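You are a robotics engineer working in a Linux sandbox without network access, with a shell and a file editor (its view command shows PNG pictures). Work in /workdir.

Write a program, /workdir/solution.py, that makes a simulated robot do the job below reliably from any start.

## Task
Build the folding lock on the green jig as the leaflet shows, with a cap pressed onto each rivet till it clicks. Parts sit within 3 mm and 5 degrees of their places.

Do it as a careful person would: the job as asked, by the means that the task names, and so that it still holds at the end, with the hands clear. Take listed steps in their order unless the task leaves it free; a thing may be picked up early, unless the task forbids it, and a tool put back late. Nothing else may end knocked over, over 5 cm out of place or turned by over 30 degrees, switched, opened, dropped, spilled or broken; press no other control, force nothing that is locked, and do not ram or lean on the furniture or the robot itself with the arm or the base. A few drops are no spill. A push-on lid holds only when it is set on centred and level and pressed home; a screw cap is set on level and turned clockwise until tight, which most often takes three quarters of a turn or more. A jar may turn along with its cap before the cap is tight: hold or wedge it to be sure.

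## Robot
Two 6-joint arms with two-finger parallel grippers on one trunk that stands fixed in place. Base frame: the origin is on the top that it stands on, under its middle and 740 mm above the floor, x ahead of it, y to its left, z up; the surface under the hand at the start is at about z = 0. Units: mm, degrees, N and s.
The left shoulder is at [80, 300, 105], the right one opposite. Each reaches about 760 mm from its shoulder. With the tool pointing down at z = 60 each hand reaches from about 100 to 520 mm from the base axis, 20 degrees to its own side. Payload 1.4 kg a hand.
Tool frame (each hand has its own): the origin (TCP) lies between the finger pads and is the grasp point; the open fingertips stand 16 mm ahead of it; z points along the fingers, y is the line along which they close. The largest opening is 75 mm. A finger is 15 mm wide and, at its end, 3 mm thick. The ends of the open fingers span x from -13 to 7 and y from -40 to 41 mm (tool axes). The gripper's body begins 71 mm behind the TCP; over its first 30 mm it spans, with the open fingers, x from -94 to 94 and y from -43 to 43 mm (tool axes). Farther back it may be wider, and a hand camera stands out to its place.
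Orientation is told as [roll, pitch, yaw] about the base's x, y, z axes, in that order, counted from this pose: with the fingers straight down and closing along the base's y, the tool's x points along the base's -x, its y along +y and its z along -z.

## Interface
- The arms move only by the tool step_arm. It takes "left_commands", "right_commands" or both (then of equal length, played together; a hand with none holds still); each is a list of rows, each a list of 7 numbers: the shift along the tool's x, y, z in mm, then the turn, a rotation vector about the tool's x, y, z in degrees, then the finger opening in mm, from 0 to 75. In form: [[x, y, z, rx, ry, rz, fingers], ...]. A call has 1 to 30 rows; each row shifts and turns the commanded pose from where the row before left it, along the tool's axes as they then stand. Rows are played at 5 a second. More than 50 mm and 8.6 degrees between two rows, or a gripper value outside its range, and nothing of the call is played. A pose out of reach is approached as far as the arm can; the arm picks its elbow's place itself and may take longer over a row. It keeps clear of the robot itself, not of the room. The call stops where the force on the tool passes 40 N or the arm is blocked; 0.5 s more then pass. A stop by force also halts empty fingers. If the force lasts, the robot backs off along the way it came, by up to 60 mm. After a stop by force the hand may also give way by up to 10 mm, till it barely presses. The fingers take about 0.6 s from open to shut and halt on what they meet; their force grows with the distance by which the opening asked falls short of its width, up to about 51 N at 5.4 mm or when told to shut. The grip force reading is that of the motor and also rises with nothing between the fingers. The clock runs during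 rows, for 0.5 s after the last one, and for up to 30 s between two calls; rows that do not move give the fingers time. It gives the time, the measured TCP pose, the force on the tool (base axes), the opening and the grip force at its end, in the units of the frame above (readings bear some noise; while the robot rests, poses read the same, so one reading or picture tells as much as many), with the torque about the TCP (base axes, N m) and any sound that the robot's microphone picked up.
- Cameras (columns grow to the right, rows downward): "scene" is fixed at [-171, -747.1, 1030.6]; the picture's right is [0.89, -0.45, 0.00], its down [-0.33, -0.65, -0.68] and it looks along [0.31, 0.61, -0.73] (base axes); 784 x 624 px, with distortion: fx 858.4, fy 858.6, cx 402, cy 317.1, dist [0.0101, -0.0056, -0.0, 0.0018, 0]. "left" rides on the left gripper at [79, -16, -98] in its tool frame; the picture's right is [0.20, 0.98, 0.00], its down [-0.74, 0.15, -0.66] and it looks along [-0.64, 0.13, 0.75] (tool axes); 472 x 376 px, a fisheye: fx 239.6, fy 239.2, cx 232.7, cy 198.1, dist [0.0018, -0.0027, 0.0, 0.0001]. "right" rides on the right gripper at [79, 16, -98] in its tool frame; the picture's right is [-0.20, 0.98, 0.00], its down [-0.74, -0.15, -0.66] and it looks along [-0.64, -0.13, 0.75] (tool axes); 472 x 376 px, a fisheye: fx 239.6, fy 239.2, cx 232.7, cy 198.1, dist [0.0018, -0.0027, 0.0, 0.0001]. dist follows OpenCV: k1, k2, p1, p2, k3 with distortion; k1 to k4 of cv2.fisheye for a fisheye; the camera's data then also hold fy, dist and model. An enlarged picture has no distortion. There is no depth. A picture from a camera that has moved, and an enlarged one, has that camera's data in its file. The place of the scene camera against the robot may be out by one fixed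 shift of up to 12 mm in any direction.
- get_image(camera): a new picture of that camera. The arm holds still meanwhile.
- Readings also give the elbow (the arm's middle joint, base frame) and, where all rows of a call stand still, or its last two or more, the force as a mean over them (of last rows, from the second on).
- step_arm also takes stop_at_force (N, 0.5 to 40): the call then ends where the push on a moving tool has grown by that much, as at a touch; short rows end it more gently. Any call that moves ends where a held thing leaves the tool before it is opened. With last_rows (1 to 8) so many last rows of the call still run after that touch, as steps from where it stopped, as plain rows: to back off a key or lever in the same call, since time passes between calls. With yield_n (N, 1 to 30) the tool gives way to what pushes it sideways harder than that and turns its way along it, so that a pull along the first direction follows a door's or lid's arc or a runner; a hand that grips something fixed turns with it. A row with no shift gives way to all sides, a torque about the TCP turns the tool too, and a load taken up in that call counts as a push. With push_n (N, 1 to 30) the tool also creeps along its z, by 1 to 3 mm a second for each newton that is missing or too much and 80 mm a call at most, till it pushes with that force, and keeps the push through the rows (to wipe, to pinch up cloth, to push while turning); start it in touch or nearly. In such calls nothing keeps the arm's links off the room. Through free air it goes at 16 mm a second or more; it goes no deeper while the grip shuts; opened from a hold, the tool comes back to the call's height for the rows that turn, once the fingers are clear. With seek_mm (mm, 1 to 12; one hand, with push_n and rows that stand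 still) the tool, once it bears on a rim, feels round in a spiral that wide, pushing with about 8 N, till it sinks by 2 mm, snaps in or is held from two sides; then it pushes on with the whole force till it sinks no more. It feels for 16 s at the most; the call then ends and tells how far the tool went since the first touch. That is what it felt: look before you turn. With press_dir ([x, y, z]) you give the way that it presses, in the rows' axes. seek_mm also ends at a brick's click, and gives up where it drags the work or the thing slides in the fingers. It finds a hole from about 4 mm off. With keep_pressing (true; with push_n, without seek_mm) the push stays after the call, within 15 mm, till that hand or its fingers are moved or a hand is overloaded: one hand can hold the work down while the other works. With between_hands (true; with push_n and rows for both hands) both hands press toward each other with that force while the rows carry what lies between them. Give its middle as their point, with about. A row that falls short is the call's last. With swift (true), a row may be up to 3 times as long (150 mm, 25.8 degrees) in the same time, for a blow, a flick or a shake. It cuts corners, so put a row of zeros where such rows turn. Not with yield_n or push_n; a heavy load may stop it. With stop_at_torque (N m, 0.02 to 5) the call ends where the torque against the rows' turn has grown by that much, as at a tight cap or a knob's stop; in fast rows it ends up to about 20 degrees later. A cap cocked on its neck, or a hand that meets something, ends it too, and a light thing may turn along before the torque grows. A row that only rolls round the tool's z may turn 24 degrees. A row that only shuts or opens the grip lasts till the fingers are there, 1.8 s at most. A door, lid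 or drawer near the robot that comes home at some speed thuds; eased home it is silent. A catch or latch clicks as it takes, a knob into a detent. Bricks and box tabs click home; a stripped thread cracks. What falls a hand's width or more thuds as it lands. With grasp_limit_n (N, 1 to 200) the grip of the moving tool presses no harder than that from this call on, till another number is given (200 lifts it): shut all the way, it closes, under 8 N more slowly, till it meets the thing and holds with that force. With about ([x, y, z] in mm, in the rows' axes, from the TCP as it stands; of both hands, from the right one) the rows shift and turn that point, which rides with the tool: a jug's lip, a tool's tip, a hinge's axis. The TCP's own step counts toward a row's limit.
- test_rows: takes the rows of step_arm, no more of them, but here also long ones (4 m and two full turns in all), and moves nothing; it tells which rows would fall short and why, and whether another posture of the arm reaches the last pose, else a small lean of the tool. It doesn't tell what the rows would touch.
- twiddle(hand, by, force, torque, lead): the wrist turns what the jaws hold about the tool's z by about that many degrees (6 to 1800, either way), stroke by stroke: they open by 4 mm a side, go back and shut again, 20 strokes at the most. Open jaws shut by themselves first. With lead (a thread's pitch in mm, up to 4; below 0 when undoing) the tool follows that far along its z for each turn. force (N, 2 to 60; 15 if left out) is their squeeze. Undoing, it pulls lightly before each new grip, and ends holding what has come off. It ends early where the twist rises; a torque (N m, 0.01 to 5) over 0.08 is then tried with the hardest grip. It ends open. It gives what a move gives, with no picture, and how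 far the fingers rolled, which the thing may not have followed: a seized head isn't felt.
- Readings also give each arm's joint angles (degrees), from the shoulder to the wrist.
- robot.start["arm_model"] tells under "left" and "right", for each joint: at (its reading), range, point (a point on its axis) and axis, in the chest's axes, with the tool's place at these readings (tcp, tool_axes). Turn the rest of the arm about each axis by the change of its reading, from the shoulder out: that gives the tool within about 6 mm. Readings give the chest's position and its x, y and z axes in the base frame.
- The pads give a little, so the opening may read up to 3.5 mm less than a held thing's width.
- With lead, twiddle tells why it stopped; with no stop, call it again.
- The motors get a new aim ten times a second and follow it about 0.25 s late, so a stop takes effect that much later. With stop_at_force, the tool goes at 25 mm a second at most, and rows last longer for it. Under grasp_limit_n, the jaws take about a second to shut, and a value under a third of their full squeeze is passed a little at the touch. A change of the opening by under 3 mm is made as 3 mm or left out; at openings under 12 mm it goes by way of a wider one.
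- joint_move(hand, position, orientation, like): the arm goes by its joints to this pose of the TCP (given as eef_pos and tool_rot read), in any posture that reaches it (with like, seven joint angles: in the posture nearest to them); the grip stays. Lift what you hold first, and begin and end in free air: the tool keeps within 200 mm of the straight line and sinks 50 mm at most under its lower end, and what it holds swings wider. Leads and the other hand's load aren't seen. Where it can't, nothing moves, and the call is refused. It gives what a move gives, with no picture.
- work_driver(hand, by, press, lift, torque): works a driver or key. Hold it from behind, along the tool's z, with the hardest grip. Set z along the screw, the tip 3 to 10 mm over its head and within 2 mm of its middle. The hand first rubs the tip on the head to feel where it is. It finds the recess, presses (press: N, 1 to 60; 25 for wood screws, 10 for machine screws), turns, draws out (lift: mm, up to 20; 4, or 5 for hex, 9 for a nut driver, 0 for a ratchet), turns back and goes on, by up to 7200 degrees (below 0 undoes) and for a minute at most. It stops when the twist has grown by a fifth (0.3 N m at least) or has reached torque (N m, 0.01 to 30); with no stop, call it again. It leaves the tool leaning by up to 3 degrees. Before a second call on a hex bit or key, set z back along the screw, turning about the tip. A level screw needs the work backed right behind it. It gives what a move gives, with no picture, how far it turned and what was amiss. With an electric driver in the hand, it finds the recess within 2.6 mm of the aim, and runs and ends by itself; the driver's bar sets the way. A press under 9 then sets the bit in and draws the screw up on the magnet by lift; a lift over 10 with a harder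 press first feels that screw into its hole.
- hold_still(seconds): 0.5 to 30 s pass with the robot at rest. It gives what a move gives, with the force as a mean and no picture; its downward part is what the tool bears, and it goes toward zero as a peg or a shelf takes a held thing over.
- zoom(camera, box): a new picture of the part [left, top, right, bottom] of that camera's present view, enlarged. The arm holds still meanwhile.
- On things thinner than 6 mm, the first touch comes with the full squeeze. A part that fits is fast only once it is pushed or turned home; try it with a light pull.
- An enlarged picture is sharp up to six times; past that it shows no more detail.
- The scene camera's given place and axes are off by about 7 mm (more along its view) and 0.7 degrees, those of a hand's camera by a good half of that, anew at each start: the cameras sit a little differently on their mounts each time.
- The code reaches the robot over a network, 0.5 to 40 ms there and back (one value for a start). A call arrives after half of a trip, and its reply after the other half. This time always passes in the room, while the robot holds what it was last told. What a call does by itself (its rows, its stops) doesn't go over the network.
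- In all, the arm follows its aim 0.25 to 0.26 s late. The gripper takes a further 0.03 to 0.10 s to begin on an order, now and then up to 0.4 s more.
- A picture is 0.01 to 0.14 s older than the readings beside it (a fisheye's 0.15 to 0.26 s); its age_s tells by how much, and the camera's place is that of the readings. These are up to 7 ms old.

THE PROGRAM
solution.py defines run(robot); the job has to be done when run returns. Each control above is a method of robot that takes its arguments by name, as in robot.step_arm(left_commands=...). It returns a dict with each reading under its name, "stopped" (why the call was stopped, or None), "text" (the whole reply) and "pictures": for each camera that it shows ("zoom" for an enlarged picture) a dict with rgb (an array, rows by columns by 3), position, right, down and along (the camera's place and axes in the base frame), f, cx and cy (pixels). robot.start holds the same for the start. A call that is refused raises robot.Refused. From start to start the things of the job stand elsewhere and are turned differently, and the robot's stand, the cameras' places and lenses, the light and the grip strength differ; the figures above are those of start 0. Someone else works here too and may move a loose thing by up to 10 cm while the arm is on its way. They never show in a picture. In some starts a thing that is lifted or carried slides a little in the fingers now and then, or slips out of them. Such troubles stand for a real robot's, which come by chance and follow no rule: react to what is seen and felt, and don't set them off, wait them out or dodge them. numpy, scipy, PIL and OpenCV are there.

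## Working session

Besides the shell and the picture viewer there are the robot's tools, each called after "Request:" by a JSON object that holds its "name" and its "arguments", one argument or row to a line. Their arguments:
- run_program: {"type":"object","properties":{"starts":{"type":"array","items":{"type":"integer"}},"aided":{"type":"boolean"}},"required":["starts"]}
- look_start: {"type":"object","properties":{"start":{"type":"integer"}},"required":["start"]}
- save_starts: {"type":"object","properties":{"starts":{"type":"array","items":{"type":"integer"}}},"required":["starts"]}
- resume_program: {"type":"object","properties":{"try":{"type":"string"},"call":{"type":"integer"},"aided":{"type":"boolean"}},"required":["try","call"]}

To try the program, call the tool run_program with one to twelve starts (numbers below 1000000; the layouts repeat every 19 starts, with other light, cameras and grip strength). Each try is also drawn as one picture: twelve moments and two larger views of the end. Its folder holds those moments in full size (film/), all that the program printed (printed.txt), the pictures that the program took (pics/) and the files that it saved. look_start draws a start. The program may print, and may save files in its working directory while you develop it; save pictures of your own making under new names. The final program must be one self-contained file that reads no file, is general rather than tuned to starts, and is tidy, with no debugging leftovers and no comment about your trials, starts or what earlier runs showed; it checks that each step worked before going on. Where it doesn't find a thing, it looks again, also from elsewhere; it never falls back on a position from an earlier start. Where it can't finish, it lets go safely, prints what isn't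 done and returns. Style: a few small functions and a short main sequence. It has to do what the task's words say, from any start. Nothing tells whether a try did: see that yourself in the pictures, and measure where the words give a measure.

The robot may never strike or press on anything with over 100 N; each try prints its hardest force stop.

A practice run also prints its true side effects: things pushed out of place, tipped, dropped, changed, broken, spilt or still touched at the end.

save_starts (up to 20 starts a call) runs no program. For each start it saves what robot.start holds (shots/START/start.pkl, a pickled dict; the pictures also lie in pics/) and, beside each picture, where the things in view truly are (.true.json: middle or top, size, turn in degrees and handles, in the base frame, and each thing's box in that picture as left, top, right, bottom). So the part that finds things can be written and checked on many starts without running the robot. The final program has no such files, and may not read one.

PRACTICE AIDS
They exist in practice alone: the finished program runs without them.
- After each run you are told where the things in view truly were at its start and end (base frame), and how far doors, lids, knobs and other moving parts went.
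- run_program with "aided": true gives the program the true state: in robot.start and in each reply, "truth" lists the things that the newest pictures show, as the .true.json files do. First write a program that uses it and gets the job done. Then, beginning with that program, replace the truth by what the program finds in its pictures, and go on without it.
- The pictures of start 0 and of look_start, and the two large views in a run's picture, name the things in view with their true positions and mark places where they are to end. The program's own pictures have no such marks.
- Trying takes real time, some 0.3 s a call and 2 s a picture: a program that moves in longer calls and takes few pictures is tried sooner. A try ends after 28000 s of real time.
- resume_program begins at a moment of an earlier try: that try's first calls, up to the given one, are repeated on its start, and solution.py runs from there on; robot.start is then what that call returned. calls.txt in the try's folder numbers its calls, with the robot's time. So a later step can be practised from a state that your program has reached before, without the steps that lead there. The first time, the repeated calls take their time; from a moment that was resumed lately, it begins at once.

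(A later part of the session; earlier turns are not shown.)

```bash
cd /workdir; cat src/p3_vision* src/p4_arm*
```

```text
# ---------------------------------------------------------------- pictures and edge fitting

class View:
    """A picture, the pose of its camera, and the solids in front of it as (shape, pose)."""

    def __init__(self, picture, pose, solids=()):
        self.rgb, self.pose, self.solids = picture["rgb"], pose, list(solids)
        self.focal = np.array([picture["f"], picture.get("fy", picture["f"])])
        self.centre = np.array([picture["cx"], picture["cy"]])
        self.fisheye = picture["dist"] if picture.get("model") == "fisheye" else None

    @property
    def eye(self):
        return self.pose[:3, 3]

    def project(self, points):
        c = (points - self.eye) @ self.pose[:3, :3]
        if self.fisheye is None:
            return c[..., :2] / np.maximum(c[..., 2:], 1e-3) * self.focal + self.centre
        r = norm(c[..., :2], axis=-1, keepdims=True) + 1e-9
        angle = np.arctan2(r, c[..., 2:])
        return c[..., :2] / r * angle * np.polyval([*self.fisheye[::-1], 1], angle ** 2) * self.focal + self.centre

    def sees(self, points, solids=(), border=5):
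        pixels = self.project(points)
        seen = ((pixels > border) & (pixels < np.array(self.rgb.shape[1::-1]) - 1 - border)).all(-1)
        if self.fisheye is not None:
            seen &= norm(pixels - self.centre, axis=-1) < 235
        for shape, pose in [*self.solids, *solids]:
            back = inv(pose)
            seen[seen] = ~shape.hides(carry(back, points[seen]), carry(back, self.eye))
        return seen

    @lru_cache(9)
    def slope(self, blur):
        """The colour gradients along the columns and rows, and the level of their noise."""
        smooth = cv2.GaussianBlur(self.rgb.astype(np.float32), (0, 0), blur)
        du, dv = (cv2.Scharr(smooth, -1, *order, scale=1 / 32) for order in ((1, 0), (0, 1)))
        return du, dv, max(2.5 * float(np.sqrt(np.median((du ** 2 + dv ** 2)[::3, ::3].sum(-1)))), 1 / blur)

    @lru_cache(12)
    def field(self, blur, spread):
        """Clear edges as complex numbers up to size 1, at twice the angle of their normals."""
        du, dv, noise = self.slope(blur)
        field = ((du + 1j * dv) ** 2).sum(-1) / ((du ** 2 + dv ** 2).sum(-1) + noise ** 2)
        parts = cv2.GaussianBlur(np.dstack([field.real, field.imag]), (0, 0), spread)
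        return parts[..., 0] + 1j * parts[..., 1]


def closest(views, point, count):
    """The views that show a point from nearest by."""
    showing = [view for view in views if view.sees(point[None]).all()]
    return sorted(showing, key=lambda view: norm(view.eye[:2] - point[:2]))[:count]


def sample(image, pixels):
    pixels = pixels.astype(np.float32)
    return cv2.remap(image, pixels[..., 0], pixels[..., 1], cv2.INTER_LINEAR, borderMode=cv2.BORDER_REPLICATE)


class Edges:
    """The visible edges of rigidly joined pieces, given as (shape, pose in the whole), in one view."""

    def __init__(self, view, pieces, pose, around=()):
        self.view = view
        points, tangents, lengths = [], [], []
        for shape, place in pieces:
            p, t = shape.edges(carry(inv(pose @ place), view.eye))
            points.append(carry(place, p))
            tangents.append(t @ place[:3, :3].T)
            lengths.append(np.full(len(p), shape.spacing))
        solids = [(shape, pose @ place) for shape, place in pieces] + list(around)
        seen = view.sees(carry(pose, np.vstack(points)), solids)
        self.points, self.tangents, lengths = (np.concatenate(a)[seen] for a in (points, tangents, lengths))
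        self.count, placed = seen.sum(), carry(pose, self.points)
        scales, pixels = view.focal[0] / norm(placed - view.eye, axis=1), view.project(placed)
        self.scale = np.median(scales) if self.count else 1
        self.blur = float(np.clip(round(0.15 * self.scale * 2) / 2, 0.8, 1.5))
        crowd = cKDTree(pixels).query_ball_point(pixels, 1.3 * np.minimum(lengths, 1) * scales, return_length=True)
        self.lengths = lengths * np.minimum(1, 3 / crowd)  # edges that coincide in the picture count once

    def linear(self, pose):
        """Pixels, normals, and how the pixels follow a step of the pose."""
        def pixels_at(offset):
            return self.view.project(carry(pose, self.points + offset))
        pixels = pixels_at(0)
        along = pixels_at(0.01 * self.tangents) - pixels
        normals = along[:, ::-1] * [1, -1] / (norm(along, axis=1, keepdims=True) + 1e-12)
        by_shift = np.stack([pixels_at(0.01 * axis) - pixels for axis in np.eye(3)], -1) / 0.01
        return pixels, normals, np.dstack([by_shift, np.radians(np.cross(self.points[:, None], by_shift))])

    def support(self, pose, steps, spread):
        """How well the picture bears out the edges after each of some steps of the pose."""
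        every = 1 + self.count * len(steps) // 400000
        pixels, normals, jacobian, lengths = (a[::every] for a in (*self.linear(pose), self.lengths))
        field = self.view.field(self.blur, 1.5 ** round(np.log(max(0.5, spread * self.scale)) / np.log(1.5)))
        u, v = np.rint(pixels.T[:, None] + steps @ jacobian.transpose(1, 2, 0)).astype(int)
        values = field[np.clip(v, 0, field.shape[0] - 1), np.clip(u, 0, field.shape[1] - 1)]
        return (values @ (lengths * (normals[:, 0] - 1j * normals[:, 1]) ** 2)).real / np.sqrt(lengths.sum() / every)

    def measure(self, pose, reach):
        """Per edge point: the offset in pixels to the nearest clear edge, its clarity and the Jacobian."""
        pixels, normals, jacobian = self.linear(pose)
        reach = max(1.5, reach * self.scale)
        offsets = np.linspace(-1.5 * reach, 1.5 * reach, 2 * int(min(3 * reach, 30)) + 1)
        du, dv, noise = self.view.slope(self.blur)
        du, dv = (sample(d, pixels[:, None] + offsets[:, None] * normals[:, None]) for d in (du, dv))
        nu, nv = normals[:, 0, None, None], normals[:, 1, None, None]
        across, along = ((du * nu + dv * nv) ** 2).sum(-1), ((du * nv - dv * nu) ** 2).sum(-1)
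        clarity = np.maximum(0, across - 3 * along) / (across + noise ** 2)
        peak = np.zeros(across.shape, bool)
        peak[:, 1:-1] = (across[:, 1:-1] > across[:, :-2]) & (across[:, 1:-1] >= across[:, 2:])
        merit = peak * clarity * across ** 0.15 * np.exp(-0.5 * (offsets / reach) ** 2)
        rows, best = np.arange(self.count), np.clip(merit.argmax(1), 1, len(offsets) - 2)
        a, b, c = (np.sqrt(across[rows, best + k]) for k in (-1, 0, 1))
        found = offsets[best] + np.clip(0.5 * (c - a) / (2 * b - a - c + 1e-9), -1, 1) * (offsets[1] - offsets[0])
        return found, (peak * clarity)[rows, best], np.einsum("ni,nik->nk", normals, jacobian)


@dataclass
class Fit:
    pose: np.ndarray
    match: float = 0.0  # the share of the visible edges that was found
    length: float = 0.0  # mm of visible edges

    @property
    def evidence(self):
        return (self.match - 0.2) * self.length


def base_axes(pose):
    """Turns a step along a pose's own axes into one along the axes of the views' frame."""
    return np.kron(np.eye(2), pose[:3, :3])


def edges_in(views, pieces, pose, around):
    return [edges for edges in (Edges(view, pieces, pose, around) for view in views) if edges.count > 3]


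def search(views, pieces, poses, reaches, pitch, around=()):
    """Within three shifts and three turns of each of some poses, that which the views bear out most; the best first."""
    size = np.ptp(np.vstack([carry(place, shape.corners) for shape, place in pieces]), axis=0).max()
    pitches = np.repeat([pitch, np.degrees(2 * pitch / size)], 3)
    counts = np.rint(np.array(reaches) / pitches).astype(int)
    marks = np.indices(2 * counts + 1).reshape(6, -1).T - counts
    grid, best = marks[norm(marks[:, :3] / (counts[:3] + 0.5), axis=1) <= 1] * pitches, []
    for pose in poses:
        steps, seen = grid @ base_axes(pose), edges_in(views, pieces, pose, around)
        support = sum((edges.support(pose, steps, 0.7 * pitch) for edges in seen), -1e-6 * norm(steps, axis=1))
        best.append((support.max(), pose @ motion(steps[support.argmax()])))
    return [pose for _, pose in sorted(best, key=lambda b: -b[0])]


def refine(views, pieces, pose, spread, prior=None, around=(), reach=1.0):
    """Fits the pose of some pieces to the edges in the views; it is thought to lie within `spread` of the prior."""
    prior, seen = pose if prior is None else prior, edges_in(views, pieces, pose, around)
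    if not seen:
        return Fit(pose)
    holding = base_axes(prior).T @ np.diag(1 / np.square(spread)) @ base_axes(prior)
    scale = np.concatenate([np.full(edges.count, edges.scale) for edges in seen])
    for width in [*np.geomspace(reach, 0.2, 5), 0.2]:
        found, clarity, jacobian = (np.concatenate(a) for a in zip(*(edges.measure(pose, width) for edges in seen)))
        tolerance, sigma = np.maximum(0.8, 0.7 * width * scale), np.maximum(0.5, 0.12 * scale)
        step, away = np.zeros(6), step_between(prior, pose)
        for _ in range(4):
            agreement = clarity / (1 + ((found - jacobian @ step) / tolerance) ** 2) ** 2
            weighted = jacobian.T * agreement / np.maximum(sigma, 0.5 * tolerance) ** 2 / 4
            step = np.linalg.solve(weighted @ jacobian + holding, weighted @ found - holding @ away)
        pose = pose @ motion(step)
    lengths = np.concatenate([edges.lengths for edges in seen])
    close = clarity * np.exp(-0.5 * ((found - jacobian @ step) / np.maximum(0.8, 0.2 * scale)) ** 2)
    return Fit(pose, np.average(close, weights=lengths), lengths.sum())


def find(views, pieces, poses, reaches, pitch, spread, around=(), tries=1):
    """A search followed by a coarse and a fine fit."""
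    fits = []
    for prior in search(views, pieces, poses, reaches, pitch, around)[:tries]:
        pose = refine(views, pieces, prior, spread, prior, around, 1.3 * pitch).pose
        fits.append(refine(views, pieces, pose, spread, prior, around, 0.5 * pitch))
    return max(fits, key=lambda fit: fit.evidence)


def track(views, pieces, pose, reach, spread, around=()):
    """The fit at a pose that is thought to hold, unless a search within `reach` finds a clearly better one."""
    fit = refine(views, pieces, refine(views, pieces, pose, spread, None, around).pose, spread, pose, around, 0.5)
    if fit.match > 0.6:
        return fit
    moving = np.flatnonzero(reach)
    starts = np.zeros((3 ** len(moving), 6))
    starts[:, moving] = np.indices([3] * len(moving)).reshape(len(moving), -1).T - 1
    poses = [pose @ motion(2 / 3 * step * reach @ base_axes(pose)) for step in starts]
    other = find(views, pieces, poses, np.divide(reach, 3), 1.0, spread, around, 6)
    return other if other.match > fit.match + 0.1 else fit


# ---------------------------------------------------------------- the arms

class Trouble(Exception):
    """A step has not worked."""


class Lost(Trouble):
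    """A part is not where it was thought to be."""


# What an arm's readings miss, by rows: the joints' zeros, their sag per N m, the seat of its base and that of its camera.
USUAL_ERRORS = np.array([[0] * 6, [0, 0.05, 0.08, 0.5, 0.5, 0], [0, 0, -3.5, 0, -0.9, 0], [0] * 6])
ERROR_SPREAD = np.array([[0.6, 1, 1.2, 3, 1.5, 4], [0, 0.05, 0.12, 0.3, 0.3, 0], [1.5, 1.5, 2, 0.3, 0.4, 0], [0.3, 0.2, 0.6, 0.4, 0.25, 0.25]])
PLAY = np.array([0.12, 0, 0, 0, 0, 0])


class Arm:
    def __init__(self, robot, hand):
        self.robot, self.hand = robot, hand
        self.errors, self.tint = USUAL_ERRORS, np.zeros(2)
        self.lens = robot.start["pictures"][hand]
        self.q, self.lag = None, np.zeros(6)
        self.take(robot.start)
        self.aim, self.trail, self.grip, self.parked = self.q, np.zeros(6), 75.0, True
        self.load = None  # the part in the fingers, in the tool's frame
        camera = shift(*self.lens["position"])
        camera[:3, :3] = Rotation.from_matrix(np.array([self.lens[k] for k in ("right", "down", "along")]).T).as_matrix()
        self.mount = inv(tool_of(hand, self.q)) @ camera

    def take(self, reply):
        """Notes the readings of a reply."""
        pose = shift(*reply[self.hand + "_eef_pos"])
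        pose[:3, :3] = Rotation.from_euler("xyz", reply[self.hand + "_tool_rot"], degrees=True).as_matrix()
        q = joints_of(self.hand, pose @ DOWN)
        if self.q is not None:
            self.lag = np.clip(self.lag - (q - self.q), -PLAY, PLAY)
        self.q, self.opening, self.reply = q, reply[self.hand + "_opening"], reply

    def bend(self, q):
        return self.errors[0] + self.errors[1] * weight_torques(self.hand, q)

    @property
    def seat(self):
        return shift(*SHOULDER[self.hand]) @ motion(self.errors[2]) @ shift(*-SHOULDER[self.hand])

    @property
    def camera(self):
        return motion(self.errors[3]) @ self.mount

    def tool_at(self, q):
        """Where the tool truly is at these readings of the motors."""
        return self.seat @ tool_of(self.hand, q + self.bend(q))

    @property
    def tool(self):
        return self.tool_at(self.q + self.lag)

    def motors_for(self, tool):
        q = joints_of(self.hand, inv(self.seat) @ tool)
        return q - self.bend(q - self.errors[0])

    def strain(self, force):
        """How far the aims of the soft joints have to lead for the fingers to exert a force."""
        frames = chain(self.hand, self.q)
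        return np.degrees(torques(frames, carry(frames[-1], [0, 0, 12]), force) / STIFFNESS)

    def rows(self, start, aims):
        poses = tool_of(self.hand, np.array([start, *aims]))
        return [[*map(float, step), float(self.grip)] for step in step_between(poses[:-1], poses[1:])]

    def play(self, aims):
        """Sends one row for each aim of the joints."""
        for first in range(0, len(aims), 30):
            some = aims[first:first + 30]
            self.take(self.robot.step_arm(**{self.hand + "_commands": self.rows(self.aim, some)}))
            self.aim = some[-1]
            if self.reply["stopped"] or "out of reach" in self.reply["text"]:
                reason = self.reply["stopped"] or "the arm fell short"
                self.take(self.robot.hold_still(seconds=1))
                self.aim, self.trail = self.q, np.zeros(6)
                raise Trouble(reason)

    def ramp(self, start, end, stride):
        """Aims from start to end, at most `stride` mm apart."""
        if np.isnan(end).any():
            raise Trouble("a place is out of reach")
        poses = tool_of(self.hand, np.linspace(start, end, 9))
        step = step_between(poses[:-1], poses[1:])
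        count = 8 * max(norm(step[:, :3], axis=1).max() / stride, norm(step[:, 3:], axis=1).max() / min(7, stride / 2))
        return list(np.linspace(start, end, int(count) + 2)[1:])

    def follow(self, way, stride=35.0, rest=1):
        aims = [self.aim]
        for q in way:
            aims += self.ramp(aims[-1], q, stride)
        self.play(aims[1:] + aims[-1:] * rest)

    def arrive(self, way):
        """Follows a way through free air and notes how far the joints stay behind their aims."""
        self.follow(way, rest=2)
        self.trail = self.aim - self.q - self.lag

    def glide(self, tool, stride=8.0):
        """Goes straight to a pose nearby; it may touch something on the way."""
        self.follow([self.motors_for(tool) + self.trail], stride)

    def approach(self, tool, tolerance):
        """Goes to a pose nearby in free air, and corrects its aim until it is well over or under it."""
        for _ in range(4):
            self.glide(tool)
            self.trail = self.trail + 0.7 * (self.motors_for(tool) - self.q - self.lag)
            miss = self.tool[:3, 3] - tool[:3, 3]
            if norm(miss * [1, 1, 0.4]) < tolerance:
                break

    def set_grip(self, opening):
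        self.grip = opening
        self.play([self.aim] * 3)

    def view(self, picture):
        view = View(picture, np.eye(4))
        view.arm, view.q, view.opening = self, self.q + self.lag, self.opening
        return self.locate(view)

    def locate(self, view):
        """Places a view of this arm by what is now known of its errors."""
        view.tool = self.tool_at(view.q)
        view.pose = view.tool @ self.camera
        view.solids = moved(view.tool, [*fingers(view.opening), (PALM, shift(-40))])
        return view

    def look(self):
        return self.view(self.robot.get_image(camera=self.hand)["pictures"][self.hand])

    def zoom(self, points, border=6.0):
        """An enlarged picture of some points, with a border in mm around them."""
        whole = View(self.lens, self.tool @ self.camera)
        pixels = whole.project(points)
        low, high = pixels.min(0), pixels.max(0)
        half = np.clip((high - low).max() / 2 + border * whole.focal[0] / norm(points - whole.eye, axis=1).min(), 38, 150)
        middle = np.clip((low + high) / 2, half, np.array(whole.rgb.shape[1::-1]) - 1 - half)
        box = [int(v) for v in np.r_[middle - half, middle + half]]
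        return self.view(self.robot.zoom(camera=self.hand, box=box)["pictures"]["zoom"])


def pointing(x, y, z, yaw=0.0, pitch=0.0, roll=0.0):
    """A tool pose; a positive pitch raises the camera."""
    return shift(x, y, z) @ turn(Z, yaw) @ turn(Y, pitch) @ turn(X, roll) @ DOWN
```

```bash
cd /workdir; cat src/p5_survey* src/p6_bench*
```

```text
# ---------------------------------------------------------------- finding the jig and gauging the arms on it

CELL = 2.0
PLAN = np.stack(np.meshgrid(np.arange(20, 660, CELL), np.arange(-620, 620, CELL), indexing="ij"), -1)


def cell_of(points):
    """The row and column of the plan under some points."""
    cells = np.rint((np.asarray(points)[..., :2] - PLAN[0, 0]) / CELL).astype(int)
    return tuple(np.moveaxis(np.clip(cells, 0, np.array(PLAN.shape[:2]) - 1), -1, 0))


def blurred(image, mm):
    return cv2.GaussianBlur(image.astype(np.float32), (0, 0), mm / CELL)


def from_above(view, z):
    """A view laid out on the level z: red and blue against green, brightness (all as logarithms), and where it is valid."""
    points = np.dstack([PLAN, np.full(PLAN.shape[:2], z)])
    coarse = points[1::4, 1::4]
    seen = view.sees(coarse.reshape(-1, 3)).reshape(coarse.shape[:2]).astype(np.uint8)
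    seen = cv2.erode(np.kron(seen, np.ones((4, 4), np.uint8)), np.ones((5, 5))) > 0
    logs = np.log(sample(cv2.GaussianBlur(view.rgb.astype(np.float32), (0, 0), 0.7), view.project(points)) + 4)
    return np.dstack([logs[..., ::2] - logs[..., 1:2] - view.arm.tint, logs[..., 1]]), seen


def gauge_mount(arm, views):
    """Finds how the camera sits on the hand from the outline of the open fingers."""
    views, pieces = [View({**arm.lens, "rgb": view.rgb}, arm.mount) for view in views], fingers(75, -0.05)
    pose = find(views, pieces, [np.eye(4)], [12, 12, 12, 0, 0, 0], 1.5, [5, 5, 5, 0.7, 0.7, 0.7]).pose
    arm.mount = inv(pose) @ arm.mount


def gauge_tint(arm, views):
    """Takes the commonest colour of the top as this camera's grey."""
    colours = np.vstack([picture[seen & (PLAN[..., 0] < 400), :2] for picture, seen in (from_above(view, 0) for view in views)])
    usual = np.median(colours, 0)
    for radius in (0.2, 0.15, 0.1, 0.1):
        usual = np.median(colours[norm(colours - usual, axis=1) < radius], 0)
    arm.tint = arm.tint + usual


def rings_in(view):
    """The directions from the camera to pale rings on green."""
    level = BOARD + 2.2
    picture, seen = from_above(view, level)
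    r = norm(np.indices((21, 21)) - 10, axis=0) * CELL
    band, hole, around = (np.clip(np.minimum(r - a, b - r) / CELL + 0.5, 0, 1) for a, b in ((9, 13), (-9, 6), (16, 20)))
    band, hole, around = (cv2.filter2D(picture, -1, zone / zone.sum()) for zone in (band, hole, around))
    red = [1, 0, 1]
    contrast = (2 * band - hole - around) @ red / 2
    found = (contrast > 0.3) & (contrast == cv2.dilate(contrast, np.ones((15, 15)))) & ((band - hole) @ red > 0.25)
    found &= (around[..., :2] < band[..., :2] - [0.1, 0]).all(-1) & (cv2.erode(seen.astype(np.uint8), np.ones((13, 13))) > 0)
    rays = []
    for i, j in np.argwhere(found[1:-1, 1:-1] & (norm(PLAN - view.eye[:2], axis=-1) < 330)[1:-1, 1:-1]) + 1:
        peak = [(c - a) / (2 * (2 * b - a - c)) for a, b, c in (contrast[i - 1:i + 2, j], contrast[i, j - 1:j + 2])]
        rays.append(carry(inv(view.pose), [*(PLAN[i, j] + CELL * np.array(peak)), level]))
    return [ray / norm(ray) for ray in rays]


def on_level(view, ray, z):
    way = view.pose[:3, :3] @ ray
    return view.eye + way * (z - view.eye[2]) / way[2]


def place_jig(sightings):
    """The pose of the jig, or that turned end for end, that puts its rings nearest to the sightings."""
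    votes = np.zeros(PLAN.shape[:2])
    np.add.at(votes, cell_of([on_level(view, ray, BOARD) for view, ray in sightings]), 1)
    votes, middles = np.sqrt(blurred(votes, 12)), PLAN[20:-60:2, 100:-100:2].reshape(-1, 2)
    best = 0, None
    for yaw in range(0, 180, 3):
        score = votes[cell_of(middles[:, None] + carry(turn(Z, yaw), PINS[:6])[:, :2])].sum(1)
        best = max(best, (score.max(), shift(*middles[score.argmax()]) @ turn(Z, yaw)), key=lambda b: b[0])
    return best[1]


def gauge_arms(sightings, jig, reach):
    """Fits the arms' errors and the jig's pose to the sightings within `reach` of a ring; gives that pose and the misses."""
    rings, groups = PINS[:6] + [0, 0, 2.2], {}
    for view, ray in sightings:
        distances = norm(carry(jig, rings) - on_level(view.arm.locate(view), ray, BOARD), axis=1)
        if distances.min() < reach:
            groups.setdefault(view.arm, []).append((view.q, ray, rings[distances.argmin()]))
    groups = {arm: [np.array(column) for column in zip(*rows)] for arm, rows in groups.items()}

    def adopt(p):
        pose, misses = jig @ shift(p[0], p[1]) @ turn(Z, p[2]), []
        for (arm, (q, rays, points)), errors in zip(groups.items(), p[3:].reshape(-1, 4, 6)):
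            arm.errors = USUAL_ERRORS + ERROR_SPREAD * errors
            seen = carry(inv(arm.tool_at(q) @ arm.camera) @ pose, points[:, None])[:, 0]
            misses.append(np.degrees(seen / norm(seen, axis=1, keepdims=True) - rays))
        return pose, np.vstack(misses)

    def residuals(p):
        off = adopt(p)[1] / (reach / 60)
        return np.r_[(off / (1 + (off ** 2).sum(1, keepdims=True) / 4) ** 0.3).ravel(), p[3:]]

    known = [(arm.errors - USUAL_ERRORS) / np.maximum(ERROR_SPREAD, 1e-9) for arm in groups]
    pose, misses = adopt(least_squares(residuals, np.r_[0, 0, 0, np.ravel(known)], method="lm", max_nfev=1500).x)
    return pose, norm(misses, axis=1)


def right_way_round(jig, views):
    """The rings look the same with the jig turned end for end; its board does not."""
    middle = shift(*PINS[:6].mean(0) * [1, 1, 0])
    ways = [jig, jig @ middle @ turn(Z, 180) @ inv(middle)]
    spread = [2, 2, 2, 0.5, 0.5, 0.5]
    return max(ways, key=lambda way: sum(refine([view.arm.locate(view)], JIG[6:], way, spread, reach=2).evidence for view in views))


# ---------------------------------------------------------------- the bench and moving over it

CLEAR = 52.0  # a height above all parts
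EASY_JOINTS = np.array([0, 5, 98, 75, 0, 0])
PARKED = {"left": pointing(270, 400, 145, 20, -4), "right": pointing(290, -340, 145, -10, -4)}


def hand_points(opening):
    """Points on the fingers, from shut to this opening, and on the body of the hand and its camera."""
    points = [(x, y, z) for x in np.linspace(-94, 94, 9) for y in (-45, -15, 15, 45) for z in (-71, -120, -190)]
    points += [(110, y, -98) for y in (-16, 16)]
    for z in (16, 13, 9, 4, -2, -10, -20, -33, -47, -62):
        outer = opening / 2 + np.interp(-z, [-16, 11.6, 42, 62], [2.6, 7.3, 19.7, 25])
        for x in np.linspace(-5.2 - 1.15 * (16 - z), 6.5, 3 + (16 - z) // 8):
            points += [(x, y, z) for y in (-outer, 3 - opening / 2, opening / 2 - 3, outer)]
    return np.array(points)


def covered(points):
    """The cells of the plan under the hull of some points."""
    hull = cv2.convexHull(np.rint((points[:, 1::-1] - PLAN[0, 0, ::-1]) / CELL * 16).astype(np.int32))
    return cv2.fillConvexPoly(np.zeros(PLAN.shape[:2], np.uint8), hull, 1, shift=4) > 0


def stacked(heights, pieces):
    for shape, pose in pieces:
        for corners in shape.solids:
            heights = np.maximum(heights, covered(carry(pose, corners)) * carry(pose, corners)[:, 2].max())
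    return heights + np.zeros(PLAN.shape[:2], np.float32)


def widened(heights, mm):
    size = 2 * round(mm / CELL) + 1
    return cv2.dilate(heights.astype(np.float32), cv2.getStructuringElement(cv2.MORPH_ELLIPSE, (size, size)))


def overlap(heights, poses, points):
    """How deep points that ride on each pose dip into a height map; negative where they are above it."""
    placed = carry(poses.astype(np.float32), points)
    return (heights[cell_of(placed)] - placed[..., 2]).max(-1)


class Bench:
    """The arms, and what is known of the top in front of them."""

    def __init__(self, robot):
        self.robot, self.arms = robot, [Arm(robot, "right"), Arm(robot, "left")]
        self.random = np.random.default_rng(0)
        self.jig, self.boards = None, []
        self.built, self.loose = [], []  # parts on the jig, in its frame, and parts elsewhere
        self.trunk = 400.0 * (np.min([norm(PLAN - p[:2], axis=-1) for p in (np.zeros(2), *SHOULDER.values())], 0) < 55)
        self.tall = self.trunk

    @property
    def assembly(self):
        return JIG + [part.piece for part in self.built]

    @property
    def slabs(self):
        return self.boards + moved(self.jig, JIG[7:8])

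    def pieces(self, without=None):
        jig = moved(self.jig, self.assembly) if self.jig is not None else []
        return self.boards + jig + [part.piece for part in self.loose if part is not without]

    def near(self, point, without=None):
        """The pieces that may hide something at this point."""
        return [(shape, pose) for shape, pose in self.pieces(without) if norm(pose[:2, 3] - point[:2]) < 60 + shape.radius]

    def levels(self):
        """The height of whatever a loose part would lie on."""
        return np.maximum(stacked(0, self.boards), BOARD * (stacked(0, self.slabs[-1:]) > 0))

    def heights(self, without=None):
        return stacked(self.tall, self.pieces(without))


def travel(bench, arm, tool):
    """Takes an arm through free air, with the other one out of the way and as high as it needs to be."""
    for other in bench.arms:
        if other is not arm and not other.parked:
            other.follow(clear_way(bench, other, PARKED[other.hand]))
            other.parked = True
    arm.parked = False
    arm.arrive(clear_way(bench, arm, tool))


def clear_way(bench, arm, tool):
    heights, points = widened(bench.heights(), 10), hand_points(max(arm.grip, arm.opening))
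    if arm.load:
        points = np.vstack([points, arm.load.corners[::5]])
    ends = np.array([arm.aim, arm.motors_for(tool)])

    def way(share):
        return np.vstack([ends + share * (EASY_JOINTS - ends) * [0, 1, 1, 1, 1, 0], ends[1:]])

    def risk(share):
        tools = arm.tool_at(np.linspace(*way(share)[:2], 40))
        return np.maximum(0, overlap(heights, tools, points) + 25).mean() + 2 * share

    return way(min((0, 0.15, 0.3, 0.5, 0.75, 1), key=risk))


def vantages(bench, arm, count=4000):
    """Joint angles, drawn at random, at which the hand is well clear of everything."""
    low, high = [120, -260, 85, -180, -32, -22], [480, 260, 150, 180, 32, 22]
    x, y, *rest = bench.random.uniform(low, high, (4 * count, 6)).T
    tools = pointing(x, y * 1.5 + SHOULDER[arm.hand][1] / 2, *rest)
    q = arm.motors_for(tools)
    keep = (joint_room(arm.hand, q) > 8) & (norm(tools[:, :2, 3] - SHOULDER[arm.hand][:2], axis=1) > 190) & (abs(q[:, 0]) < 85)
    q, tools = q[keep][:count], tools[keep][:count]
    return q[overlap(np.maximum(widened(bench.heights(), 30), CLEAR), tools, hand_points(75)[::3]) < -25]


def sight(arm, q, points):
    """For each set of joint angles: the distance along the top from the camera to each point, infinite if it is hidden."""
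    lens, tools = View(arm.lens, arm.camera, [*fingers(75, 9), (PALM, shift(-40))]), arm.tool_at(q)
    back, eyes = inv(tools), (tools @ lens.pose)[:, :2, 3]
    return np.array([np.where(lens.sees(carry(back, point[None])[:, 0], border=30), norm(eyes - point[:2], axis=1), np.inf)
                     for point in points]).T


def ring_vantages(bench, arm, count=10):
    """Widely differing joint angles from which most rings are in view."""
    q = vantages(bench, arm)
    rings = (sight(arm, q, carry(bench.jig, PINS[:6])) < 270).sum(1)
    q = q[rings >= min(4, np.sort(rings)[-10 * count])]
    chosen = [np.median(q, 0)]
    for _ in range(count):
        chosen.append(q[norm((q[:, None] - chosen) / [20, 20, 30, 30, 25, 60], axis=-1).min(1).argmax()])
    return sorted(chosen[1:], key=lambda q: q[5])


def look_from(bench, arm, tool):
    arm.grip = 75.0
    travel(bench, arm, tool)
    return arm.look()


def overview(bench):
    """Pictures of the whole top, never twice from quite the same places."""
    places = [(330, 300, 0), (380, 310, 50), (290, 320, 90), (300, 300, -85), (290, 140, 35), (260, 130, -40), (230, 60, -110)]
    views = []
    for arm, side in zip(bench.arms, (-1, 1)):
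        for x, y, yaw in places + bench.random.uniform(-1, 1, (len(places), 3)) * [8, 15, 6]:
            views.append(look_from(bench, arm, pointing(x, side * y, 140, side * yaw, -4)))
    return views


def gauge(bench):
    """Finds the jig and learns each arm's errors from views of its rings; gives those views."""
    views = overview(bench)
    for arm in bench.arms:
        own = [view for view in views if view.arm is arm]
        gauge_mount(arm, own)
        gauge_tint(arm, own)
    sightings = [(view, ray) for view in views for ray in rings_in(view.arm.locate(view))]
    if len(sightings) < 8:
        raise Trouble("the jig was not found")
    jig = place_jig(sightings)
    for reach in (35, 15):
        jig, _ = gauge_arms(sightings, jig, reach)
    bench.jig = right_way_round(jig, views)
    far_end = carry(bench.jig, JIG[7][0].corners)[:, 0].max()
    unknown = np.maximum(2 * (PLAN[..., 0] - far_end), norm(PLAN - bench.jig[:2, 3], axis=-1) - 300)
    bench.tall = np.maximum(bench.trunk, unknown)
    for arm in bench.arms[::-1]:
        for q in ring_vantages(bench, arm):
            views.append(look_from(bench, arm, arm.tool_at(q)))
            sightings += [(views[-1], ray) for ray in rings_in(views[-1])]
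    for reach in (35, 15, 7):
        jig, misses = gauge_arms(sightings, jig, reach)
    if np.median(misses) > 0.4:
        raise Trouble("the views of the jig do not agree")
    bench.jig = right_way_round(jig, views)
    return views
```

```bash
cd /workdir; cat src/p7_scan* src/p8_plan*
```

```text
# ---------------------------------------------------------------- mapping the top

TRAY = [(slab(299, 189, 0.3, 8, 5), np.eye(4))]
LEAFLET = [(Shape([at_height(outline(0, 297, 210, 1, 1), 0)], spacing=5), shift(z=4.5) @ turn(Y, -60.5))]
WORK_AREA = (PLAN[..., 0] > 110) & (np.min([norm(PLAN - p[:2], axis=-1) for p in SHOULDER.values()], 0) < 540)
RAILS = 17.0  # the level of the links on their rack
FLAT = [5, 5, 0.3, 0.1, 0.1, 3]  # the spread of a pose on a known level


def mosaic(views, z):
    """The level z as the nearest views show it: redness, blueness and brightness against the bare top."""
    pictures, distances = np.zeros((3, len(views), *PLAN.shape[:2]), np.float16), []
    for n, view in enumerate(views):
        picture, seen = from_above(view, z)
        pictures[:, n] = np.moveaxis(picture, -1, 0)
        distances.append(np.where(seen, norm(PLAN - view.eye[:2], axis=-1), 999).astype(np.int16))
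    used = distances < np.minimum(450, np.min(distances, 0) + 130)
    middle, seen = np.maximum(0, used.sum(0) - 1)[None] // 2, used.any(0)
    red, blue, bright = (np.take_along_axis(np.sort(np.where(used, p, 99), 0), middle, 0)[0].astype(float) for p in pictures)
    return seen * red, seen * blue, seen * (bright - np.median(bright[seen & (PLAN[..., 0] < 400)]))


def depth_in(mask):
    """How far each cell lies inside a mask, in mm."""
    return cv2.distanceTransform(mask.astype(np.uint8), cv2.DIST_L2, 5).clip(0, 1000) * CELL


def patches(mask, least, thinnest, gaps=0.0):
    """The patches of a mask of at least so many square mm, without their thin parts and with their gaps filled."""
    mask = depth_in(depth_in(depth_in(mask) <= thinnest / 2) <= (thinnest + gaps) / 2) > gaps / 2
    count, labels, stats, _ = cv2.connectedComponentsWithStats(mask.astype(np.uint8))
    return [labels == i for i in range(1, count) if stats[i, 4] * CELL ** 2 > least]


def place_of(patch):
    """The middle of a patch, with x along its length."""
    points = PLAN[patch]
    return shift(*points.mean(0)) @ turn(Z, heading(np.linalg.eigh(np.cov(points.T))[1][:, 1]))


def leaflet_heights(bench, views):
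    """The leaflet stands somewhere beyond the jig."""
    far_end = carry(bench.jig, JIG[7][0].corners)[:, 0].max()
    places = [shift(far_end + x, bench.jig[1, 3] + y) for x in (20, 80, 140) for y in range(-150, 151, 60)]
    fit = find(closest(views, np.array([far_end, bench.jig[1, 3], 0]), 24)[::3], LEAFLET, places, [40, 40, 0, 0, 0, 4], 5, [10, 10, 2, 0.3, 1, 3])
    if fit.match < 0.5:
        return np.clip(2 * (PLAN[..., 0] - far_end), 0, 400)
    x, y, _ = carry(inv(fit.pose), at_height(PLAN.reshape(-1, 2), 0)).T.reshape(3, *PLAN.shape[:2])
    return widened(np.clip(6 + 1.8 * x, 0, 270) * (abs(y) < 210), 4)


def map_tall_things(bench, views):
    """The leaflet and any heap of cloth."""
    red = mosaic(views, 8)[0]
    bench.tall = np.maximum(bench.trunk, leaflet_heights(bench, views))
    for patch in patches((red < -0.3) & (bench.tall == 0) & (widened(stacked(0, moved(bench.jig, JIG)), 20) == 0), 2500, 8, 30):
        bench.tall = np.maximum(bench.tall, patch * np.minimum(130, 40 + 2 * depth_in(patch)))


def map_boards(bench, views):
    """The wooden boards on which the parts lie."""
    red, blue, _ = mosaic(views, 8)
    bench.boards = []
    for patch in patches((red - blue > 0.28) & (red < 0.7), 20000, 10, 44):
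        poses = place_of(patch) @ turn(Z, [-12, -6, 0, 6, 12])
        pose = find(closest(views, poses[0, :3, 3], 6), TRAY, poses, [30, 30, 0, 0, 0, 3], 3, FLAT).pose
        bench.boards.append((TRAY[0][0], shift(*pose[:2, 3], 1) @ turn(Z, heading(pose[:3, 0]))))


# ---------------------------------------------------------------- finding the parts

def shadow(view, corners, z):
    """The cells of the level z that some corners cover in a view."""
    way = corners - view.eye
    return covered(view.eye + way * (z - view.eye[2]) / way[:, 2:])


def large_suspects(bench, views):
    """Dark bars and large orange patches, as (kind, pose on the plan)."""
    red, blue, bright = mosaic(views, 20)
    bare, wood = bench.heights() == 0, np.percentile(red[bench.levels() == 9], 75) if bench.boards else 0.35
    bright = bright - blurred(bright * bare, 50) / (blurred(bare, 50) + 1e-6)
    free = (bench.tall == 0) & (widened(stacked(0, moved(bench.jig, bench.assembly[len(JIG):])), 6) == 0) & (PLAN[..., 0] > 100)
    grey = (abs(red) < 0.15) & ((bright < -0.33) | (depth_in(bench.levels() > 0) > 6))
    masks = (LINK, grey, 1800), (HEAD, red > wood + 0.11, 1000)
    return [(kind, place_of(patch)) for kind, mask, least in masks for patch in patches(mask & free, least, 14, 4)]


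def oddness(bench, view, z):
    """How much each place differs from the surface that it is on, times how well the view tells that, and that weight."""
    picture, seen = from_above(view, z)
    coarse = np.clip(picture * [100, 100, 40] + [128, 128, 0], 0, 255).astype(np.uint8)
    slabs = [carry(pose, shape.corners) for shape, pose in bench.slabs]
    bare = ~np.any([shadow(view, corners, z) for corners in slabs], 0)
    for shape, pose in moved(bench.jig, bench.assembly) + [part.piece for part in bench.loose if not part.kind.round]:
        if shape is not JIG[7][0]:
            seen &= ~shadow(view, carry(pose, shape.corners), z)
    odd, told = np.zeros(seen.shape), np.zeros(seen.shape)
    neutral = (np.indices(seen.shape).sum(0) % 2 * 255).astype(np.uint8)[..., None]
    for surface in [bare] + [shadow(view, corners[corners[:, 2] > 5], z) for corners in slabs]:
        inside = depth_in(surface & seen) > 2.5
        usual = cv2.medianBlur(np.where(inside[..., None], coarse, neutral), 21).astype(np.float32)
        odd, told = odd + inside * norm((coarse - usual) / [67, 67, 40], axis=-1), told + inside
    weight = told * np.exp(-norm(PLAN - view.eye[:2], axis=-1) / 70)
    return odd * weight, weight


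def small_suspects(bench, views):
    """Spots that differ from their surface, the plainest first, as points."""
    total = sum(np.array(oddness(bench, view, 10)) for view in views)
    odd = blurred(total[0], 4) / (blurred(total[1], 4) + 0.02)
    apart = depth_in(stacked(bench.tall, [part.piece for part in bench.loose if not part.kind.round]) == 0)
    rank = odd * np.clip(apart / 30, 0, 1) * np.where(bench.levels() == BOARD, 0.5, 1)
    spots = (apart > 5) & (odd > 0.13) & (odd == widened(odd, 16))
    return at_height(PLAN[spots][np.argsort(-rank[spots])], 12)


def looks_like(view, kind, pose):
    """Whether a part's colour is there: caps and the head are orange, the rest is grey."""
    inside = carry(pose, kind.middle + 0.8 * (kind.shape.corners - kind.middle))
    red, _, blue = sample(view.rgb, view.project(inside)[None])[0].T + 4.0
    return kind is LINK or (np.percentile(np.log(red / blue), 85) > 0.6) == (kind is not RIVET)


def recognise(bench, views, kind, place, reach):
    """The best fit of a part of some kind near a pose on the plan, whichever way up and on whichever level it lies."""
    levels = set(bench.levels()[cell_of(carry(place, at_height(circle(reach + 5), 0)))])
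    yaws, pitch, fits = [-6, 6, 174, 186] if kind is LINK else np.arange(0, 360, 20), 1.3 if kind.round else 2.5, []
    for rest in kind.rests:
        for level in levels | ({RAILS} if kind is LINK else set()):
            poses = place @ kind.grounded(kind.lying(rest, yaws), level)
            reaches = [reach, reach, 0, 0, 0, 0 if len(poses) == 1 else 7 if kind is LINK else 10]
            fits.append(find(views, kind.pieces, poses, reaches, pitch, [4, 4, 1, 1, 1, 8], tries=6))
    best = max([Fit(place)] + [fit for fit in fits if looks_like(views[0], kind, fit.pose)], key=lambda fit: fit.evidence)
    if len(levels) > 1 and 0 < best.match < 0.62:
        lean = 24 if kind.round else 10
        leaning = find(views, kind.pieces, [best.pose], [6, 6, 0, lean, lean, 0], pitch, [4, 4, 3, 6, 6, 6])
        best = leaning if leaning.match > best.match + 0.06 else best
    return best


def visits(bench, points, within):
    """Brings a camera near to each of some points; yields its arm and the numbers of the points that are then in view."""
    places = [vantages(bench, arm) for arm in bench.arms]
    distances = [sight(arm, q, points) for arm, q in zip(bench.arms, places)]
    least = np.array([np.maximum(d.min(0), within - 25) + norm(points - SHOULDER[arm.hand], axis=1) / 100
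                      for arm, d in zip(bench.arms, distances)])
    for n, (arm, q) in enumerate(zip(bench.arms, places)):
        near = (distances[n] < least[n] + 25) & (least.argmin(0) == n)
        while near.any():
            best = np.argmax(near.sum(1) - norm(q - arm.q, axis=1) / 100 - 9 * ~near.any(1))
            arm.grip = 75.0
            travel(bench, arm, arm.tool_at(q[best]))
            yield arm, np.flatnonzero(near[best])
            near &= ~near[best]


def missing(bench, kind):
    known = bench.built + bench.loose + [arm.load for arm in bench.arms if arm.load]
    return sum(slot.kind is kind for slot in SLOTS) - sum(part.kind is kind for part in known)


def admit(bench, kind, fit):
    """Adds a part to the loose ones if the fit is fair and no known part is in its place."""
    part = Part(kind, fit.pose)
    others = bench.loose + [Part(slot.kind, bench.jig @ slot.pose) for slot in bench.built]
    taken = stacked(0, [other.piece for other in others])
    if fit.match > 0.29 and missing(bench, kind) > 0 and not (taken[cell_of(part.middle)] > part.middle[2]):
        bench.loose.append(part)


def scan(bench):
    """Looks the top over, from new places each time, for all parts that are not yet built in."""
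    area = WORK_AREA & (bench.tall == 0)
    views = [arm.look() for arm, _ in visits(bench, at_height(PLAN[::20, ::20][area[::20, ::20]], 10), 170)]
    bench.loose = []
    map_boards(bench, views)
    fits = [(kind, recognise(bench, closest(views, carry(place, [0, 0, 20]), 3), kind, place, 20))
            for kind, place in large_suspects(bench, views) if missing(bench, kind) > 0 and area[cell_of(place[:3, 3])]]
    for kind, fit in sorted(fits, key=lambda f: -f[1].match):
        admit(bench, kind, fit)
    spots, doubtful = small_suspects(bench, views), []
    spots = spots[area[cell_of(spots)]][:30]
    while len(spots) and (wanted := missing(bench, RIVET) + missing(bench, CAP)) > 0:
        batch, spots = spots[:wanted + 2], spots[wanted + 2:]
        for arm, numbers in visits(bench, batch, 120):
            for spot in batch[numbers]:
                view = arm.zoom(spot[None], 26)
                kind, fit = max(((k, recognise(bench, [view], k, shift(*spot[:2]), 15)) for k in (RIVET, CAP)), key=lambda f: f[1].match)
                if fit.match > 0.4:
                    admit(bench, kind, fit)
                else:
                    doubtful.append((kind, fit))
    for kind, fit in sorted(doubtful, key=lambda f: -f[1].match):
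        admit(bench, kind, fit)


# ---------------------------------------------------------------- choosing grasps and places to change hands

HOVER = 45.0  # mm above a grasp or a place from which the hand comes down
HOP = 2.0  # the cost of setting a part down and picking it up again
LEANS = np.arange(-18, 19, 6)  # a part that is let go leaning by so much falls onto its face


def efforts(arm, heights, kind, poses, grasps, give, whim):
    """For each pose of a part and each grasp: how awkward it is for an arm, and the tool's pose, up to `give` mm higher."""
    tools = poses.astype(np.float32)[:, None, None] @ (kind.spins @ grasps[:, None]).astype(np.float32)
    costs = np.full(tools.shape[:3], np.inf)
    points, maps = hand_points(kind.opening), [widened(heights, margin) for margin in (2, 7)]
    upright = np.argwhere((tools[..., 2, 2] < -np.cos(np.radians(48))) & (abs(tools[..., 2, 1]) < 0.55))
    for some in np.array_split(upright, 1 + len(upright) // 1500):
        some = tuple(some.T)
        room = np.minimum(*(joint_room(arm.hand, arm.motors_for(shift(z=z) @ tools[some])) for z in (0, HOVER)))
        some, room = tuple(index[room > 3] for index in some), room[room > 3]
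        rise, squeeze = (np.maximum(0, overlap(m, tools[some], points) + 1.3) for m in maps)
        pitch, roll = np.degrees(np.arcsin(tools[some][:, 2, :2].T))
        costs[some] = (((pitch - 5) / 28) ** 2 + (roll / 15) ** 2 + 3 * np.exp((4 - room) / 4)
                       + (rise / 3) ** 2 + np.minimum(squeeze - rise, 5) / 2.5 + np.where(rise > give, np.inf, whim(len(rise))))
        tools[(*some, 2, 3)] += rise
    best = costs.argmin(2)[..., None]
    return np.take_along_axis(costs, best, 2)[..., 0], np.take_along_axis(tools, best[..., None, None], 2)[:, :, 0]


def resting_places(bench, kind):
    """Poses in which a part could lie on the bare top between the arms."""
    spots = PLAN[::5, ::5].reshape(-1, 2)
    spots = spots[np.max([norm(spots - p[:2], axis=1) for p in SHOULDER.values()], 0) < 470]
    ways = np.vstack([kind.lying(rest, np.arange(0, 360, 30)) for rest in kind.rests])
    places = shift(*bench.random.permutation(spots[spots[:, 0] > 90]).T)[:, None] @ ways
    free = overlap(widened(bench.heights(), 14), places.reshape(-1, 4, 4), kind.shape.corners[::9]).reshape(-1, len(ways)) < 0.5
    chosen = np.flatnonzero(free.any(1))[:20]
    return places[chosen][free[chosen]]


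class Plan:
    """What it costs to bring a part into a slot from anywhere, by setting it down on the way as often as need be."""

    def __init__(self, bench, slot, failures):
        self.bench, self.slot, self.kind = bench, slot, slot.kind
        self.whim = lambda count: failures * bench.random.exponential(3, count)  # after a failure, try other ways
        self.places, grasps = resting_places(bench, slot.kind), slot.kind.grasps
        apart = step_between(*(np.stack(np.broadcast_arrays(grasps[:, None], grasps)).reshape(2, -1, 4, 4)))
        lean = norm(apart[:, 3:], axis=1).reshape(len(grasps), -1)
        leaning = np.where((lean < 1 + self.kind.round * LEANS.max()) & (norm(apart[:, :3], axis=1) < 5).reshape(lean.shape), (lean / 18) ** 2, np.inf)
        there = np.array([efforts(arm, bench.heights(), self.kind, self.places, grasps, 3.5, self.whim)[0] for arm in bench.arms])
        direct = np.array([self.fitting(arm, grasps)[0] for arm in bench.arms])
        self.held = direct
        for _ in range(4):
            self.lying = HOP + (there + self.held[:, None]).min((0, 2))
            via = (there + self.lying[:, None]).min(1, initial=np.inf)
            self.held = np.minimum(direct, (via[:, None] + leaning).min(2))

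    def fitting(self, arm, grasps):
        goal = Part(self.kind, self.bench.jig @ self.slot.pose)
        heights = np.where(covered(goal.corners), BOARD, self.bench.heights())
        costs, tools = efforts(arm, heights, self.kind, goal.pose[None], grasps, 1, self.whim)
        return 2 * costs[0], tools[0]

    def picking(self, part):
        """The least cost for a loose part, with the arm and the pose of its tool."""
        options = []
        for arm, held in zip(self.bench.arms, self.held):
            costs, tools = efforts(arm, self.bench.heights(part), self.kind, part.pose[None], self.kind.grasps, 3.5, self.whim)
            costs = costs[0] + held
            options.append((costs.min(), arm, tools[0, costs.argmin()]))
        return min(options, key=lambda option: option[0])

    def releasing(self, arm):
        """For the part in a hand: the tool's pose at which to let go, and how the part then lies, or None in its slot."""
        grasp, middle = inv(arm.load.pose), shift(*self.kind.middle)
        leans = LEANS if self.kind.round else np.zeros(1)
        costs, tools = efforts(arm, self.bench.heights(), self.kind, self.places, middle @ turn(Y, leans) @ inv(middle) @ grasp, 6, self.whim)
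        costs += (leans / 18) ** 2 + self.lying[:, None]
        direct, tool = self.fitting(arm, grasp[None])
        if direct[0] < costs.min(initial=np.inf):
            return tool[0], None
        if np.isinf(costs).all():
            raise Trouble(f"there is no place for the {self.kind.name}")
        place, lean = np.unravel_index(costs.argmin(), costs.shape)
        return tools[place, lean], self.places[place]
```

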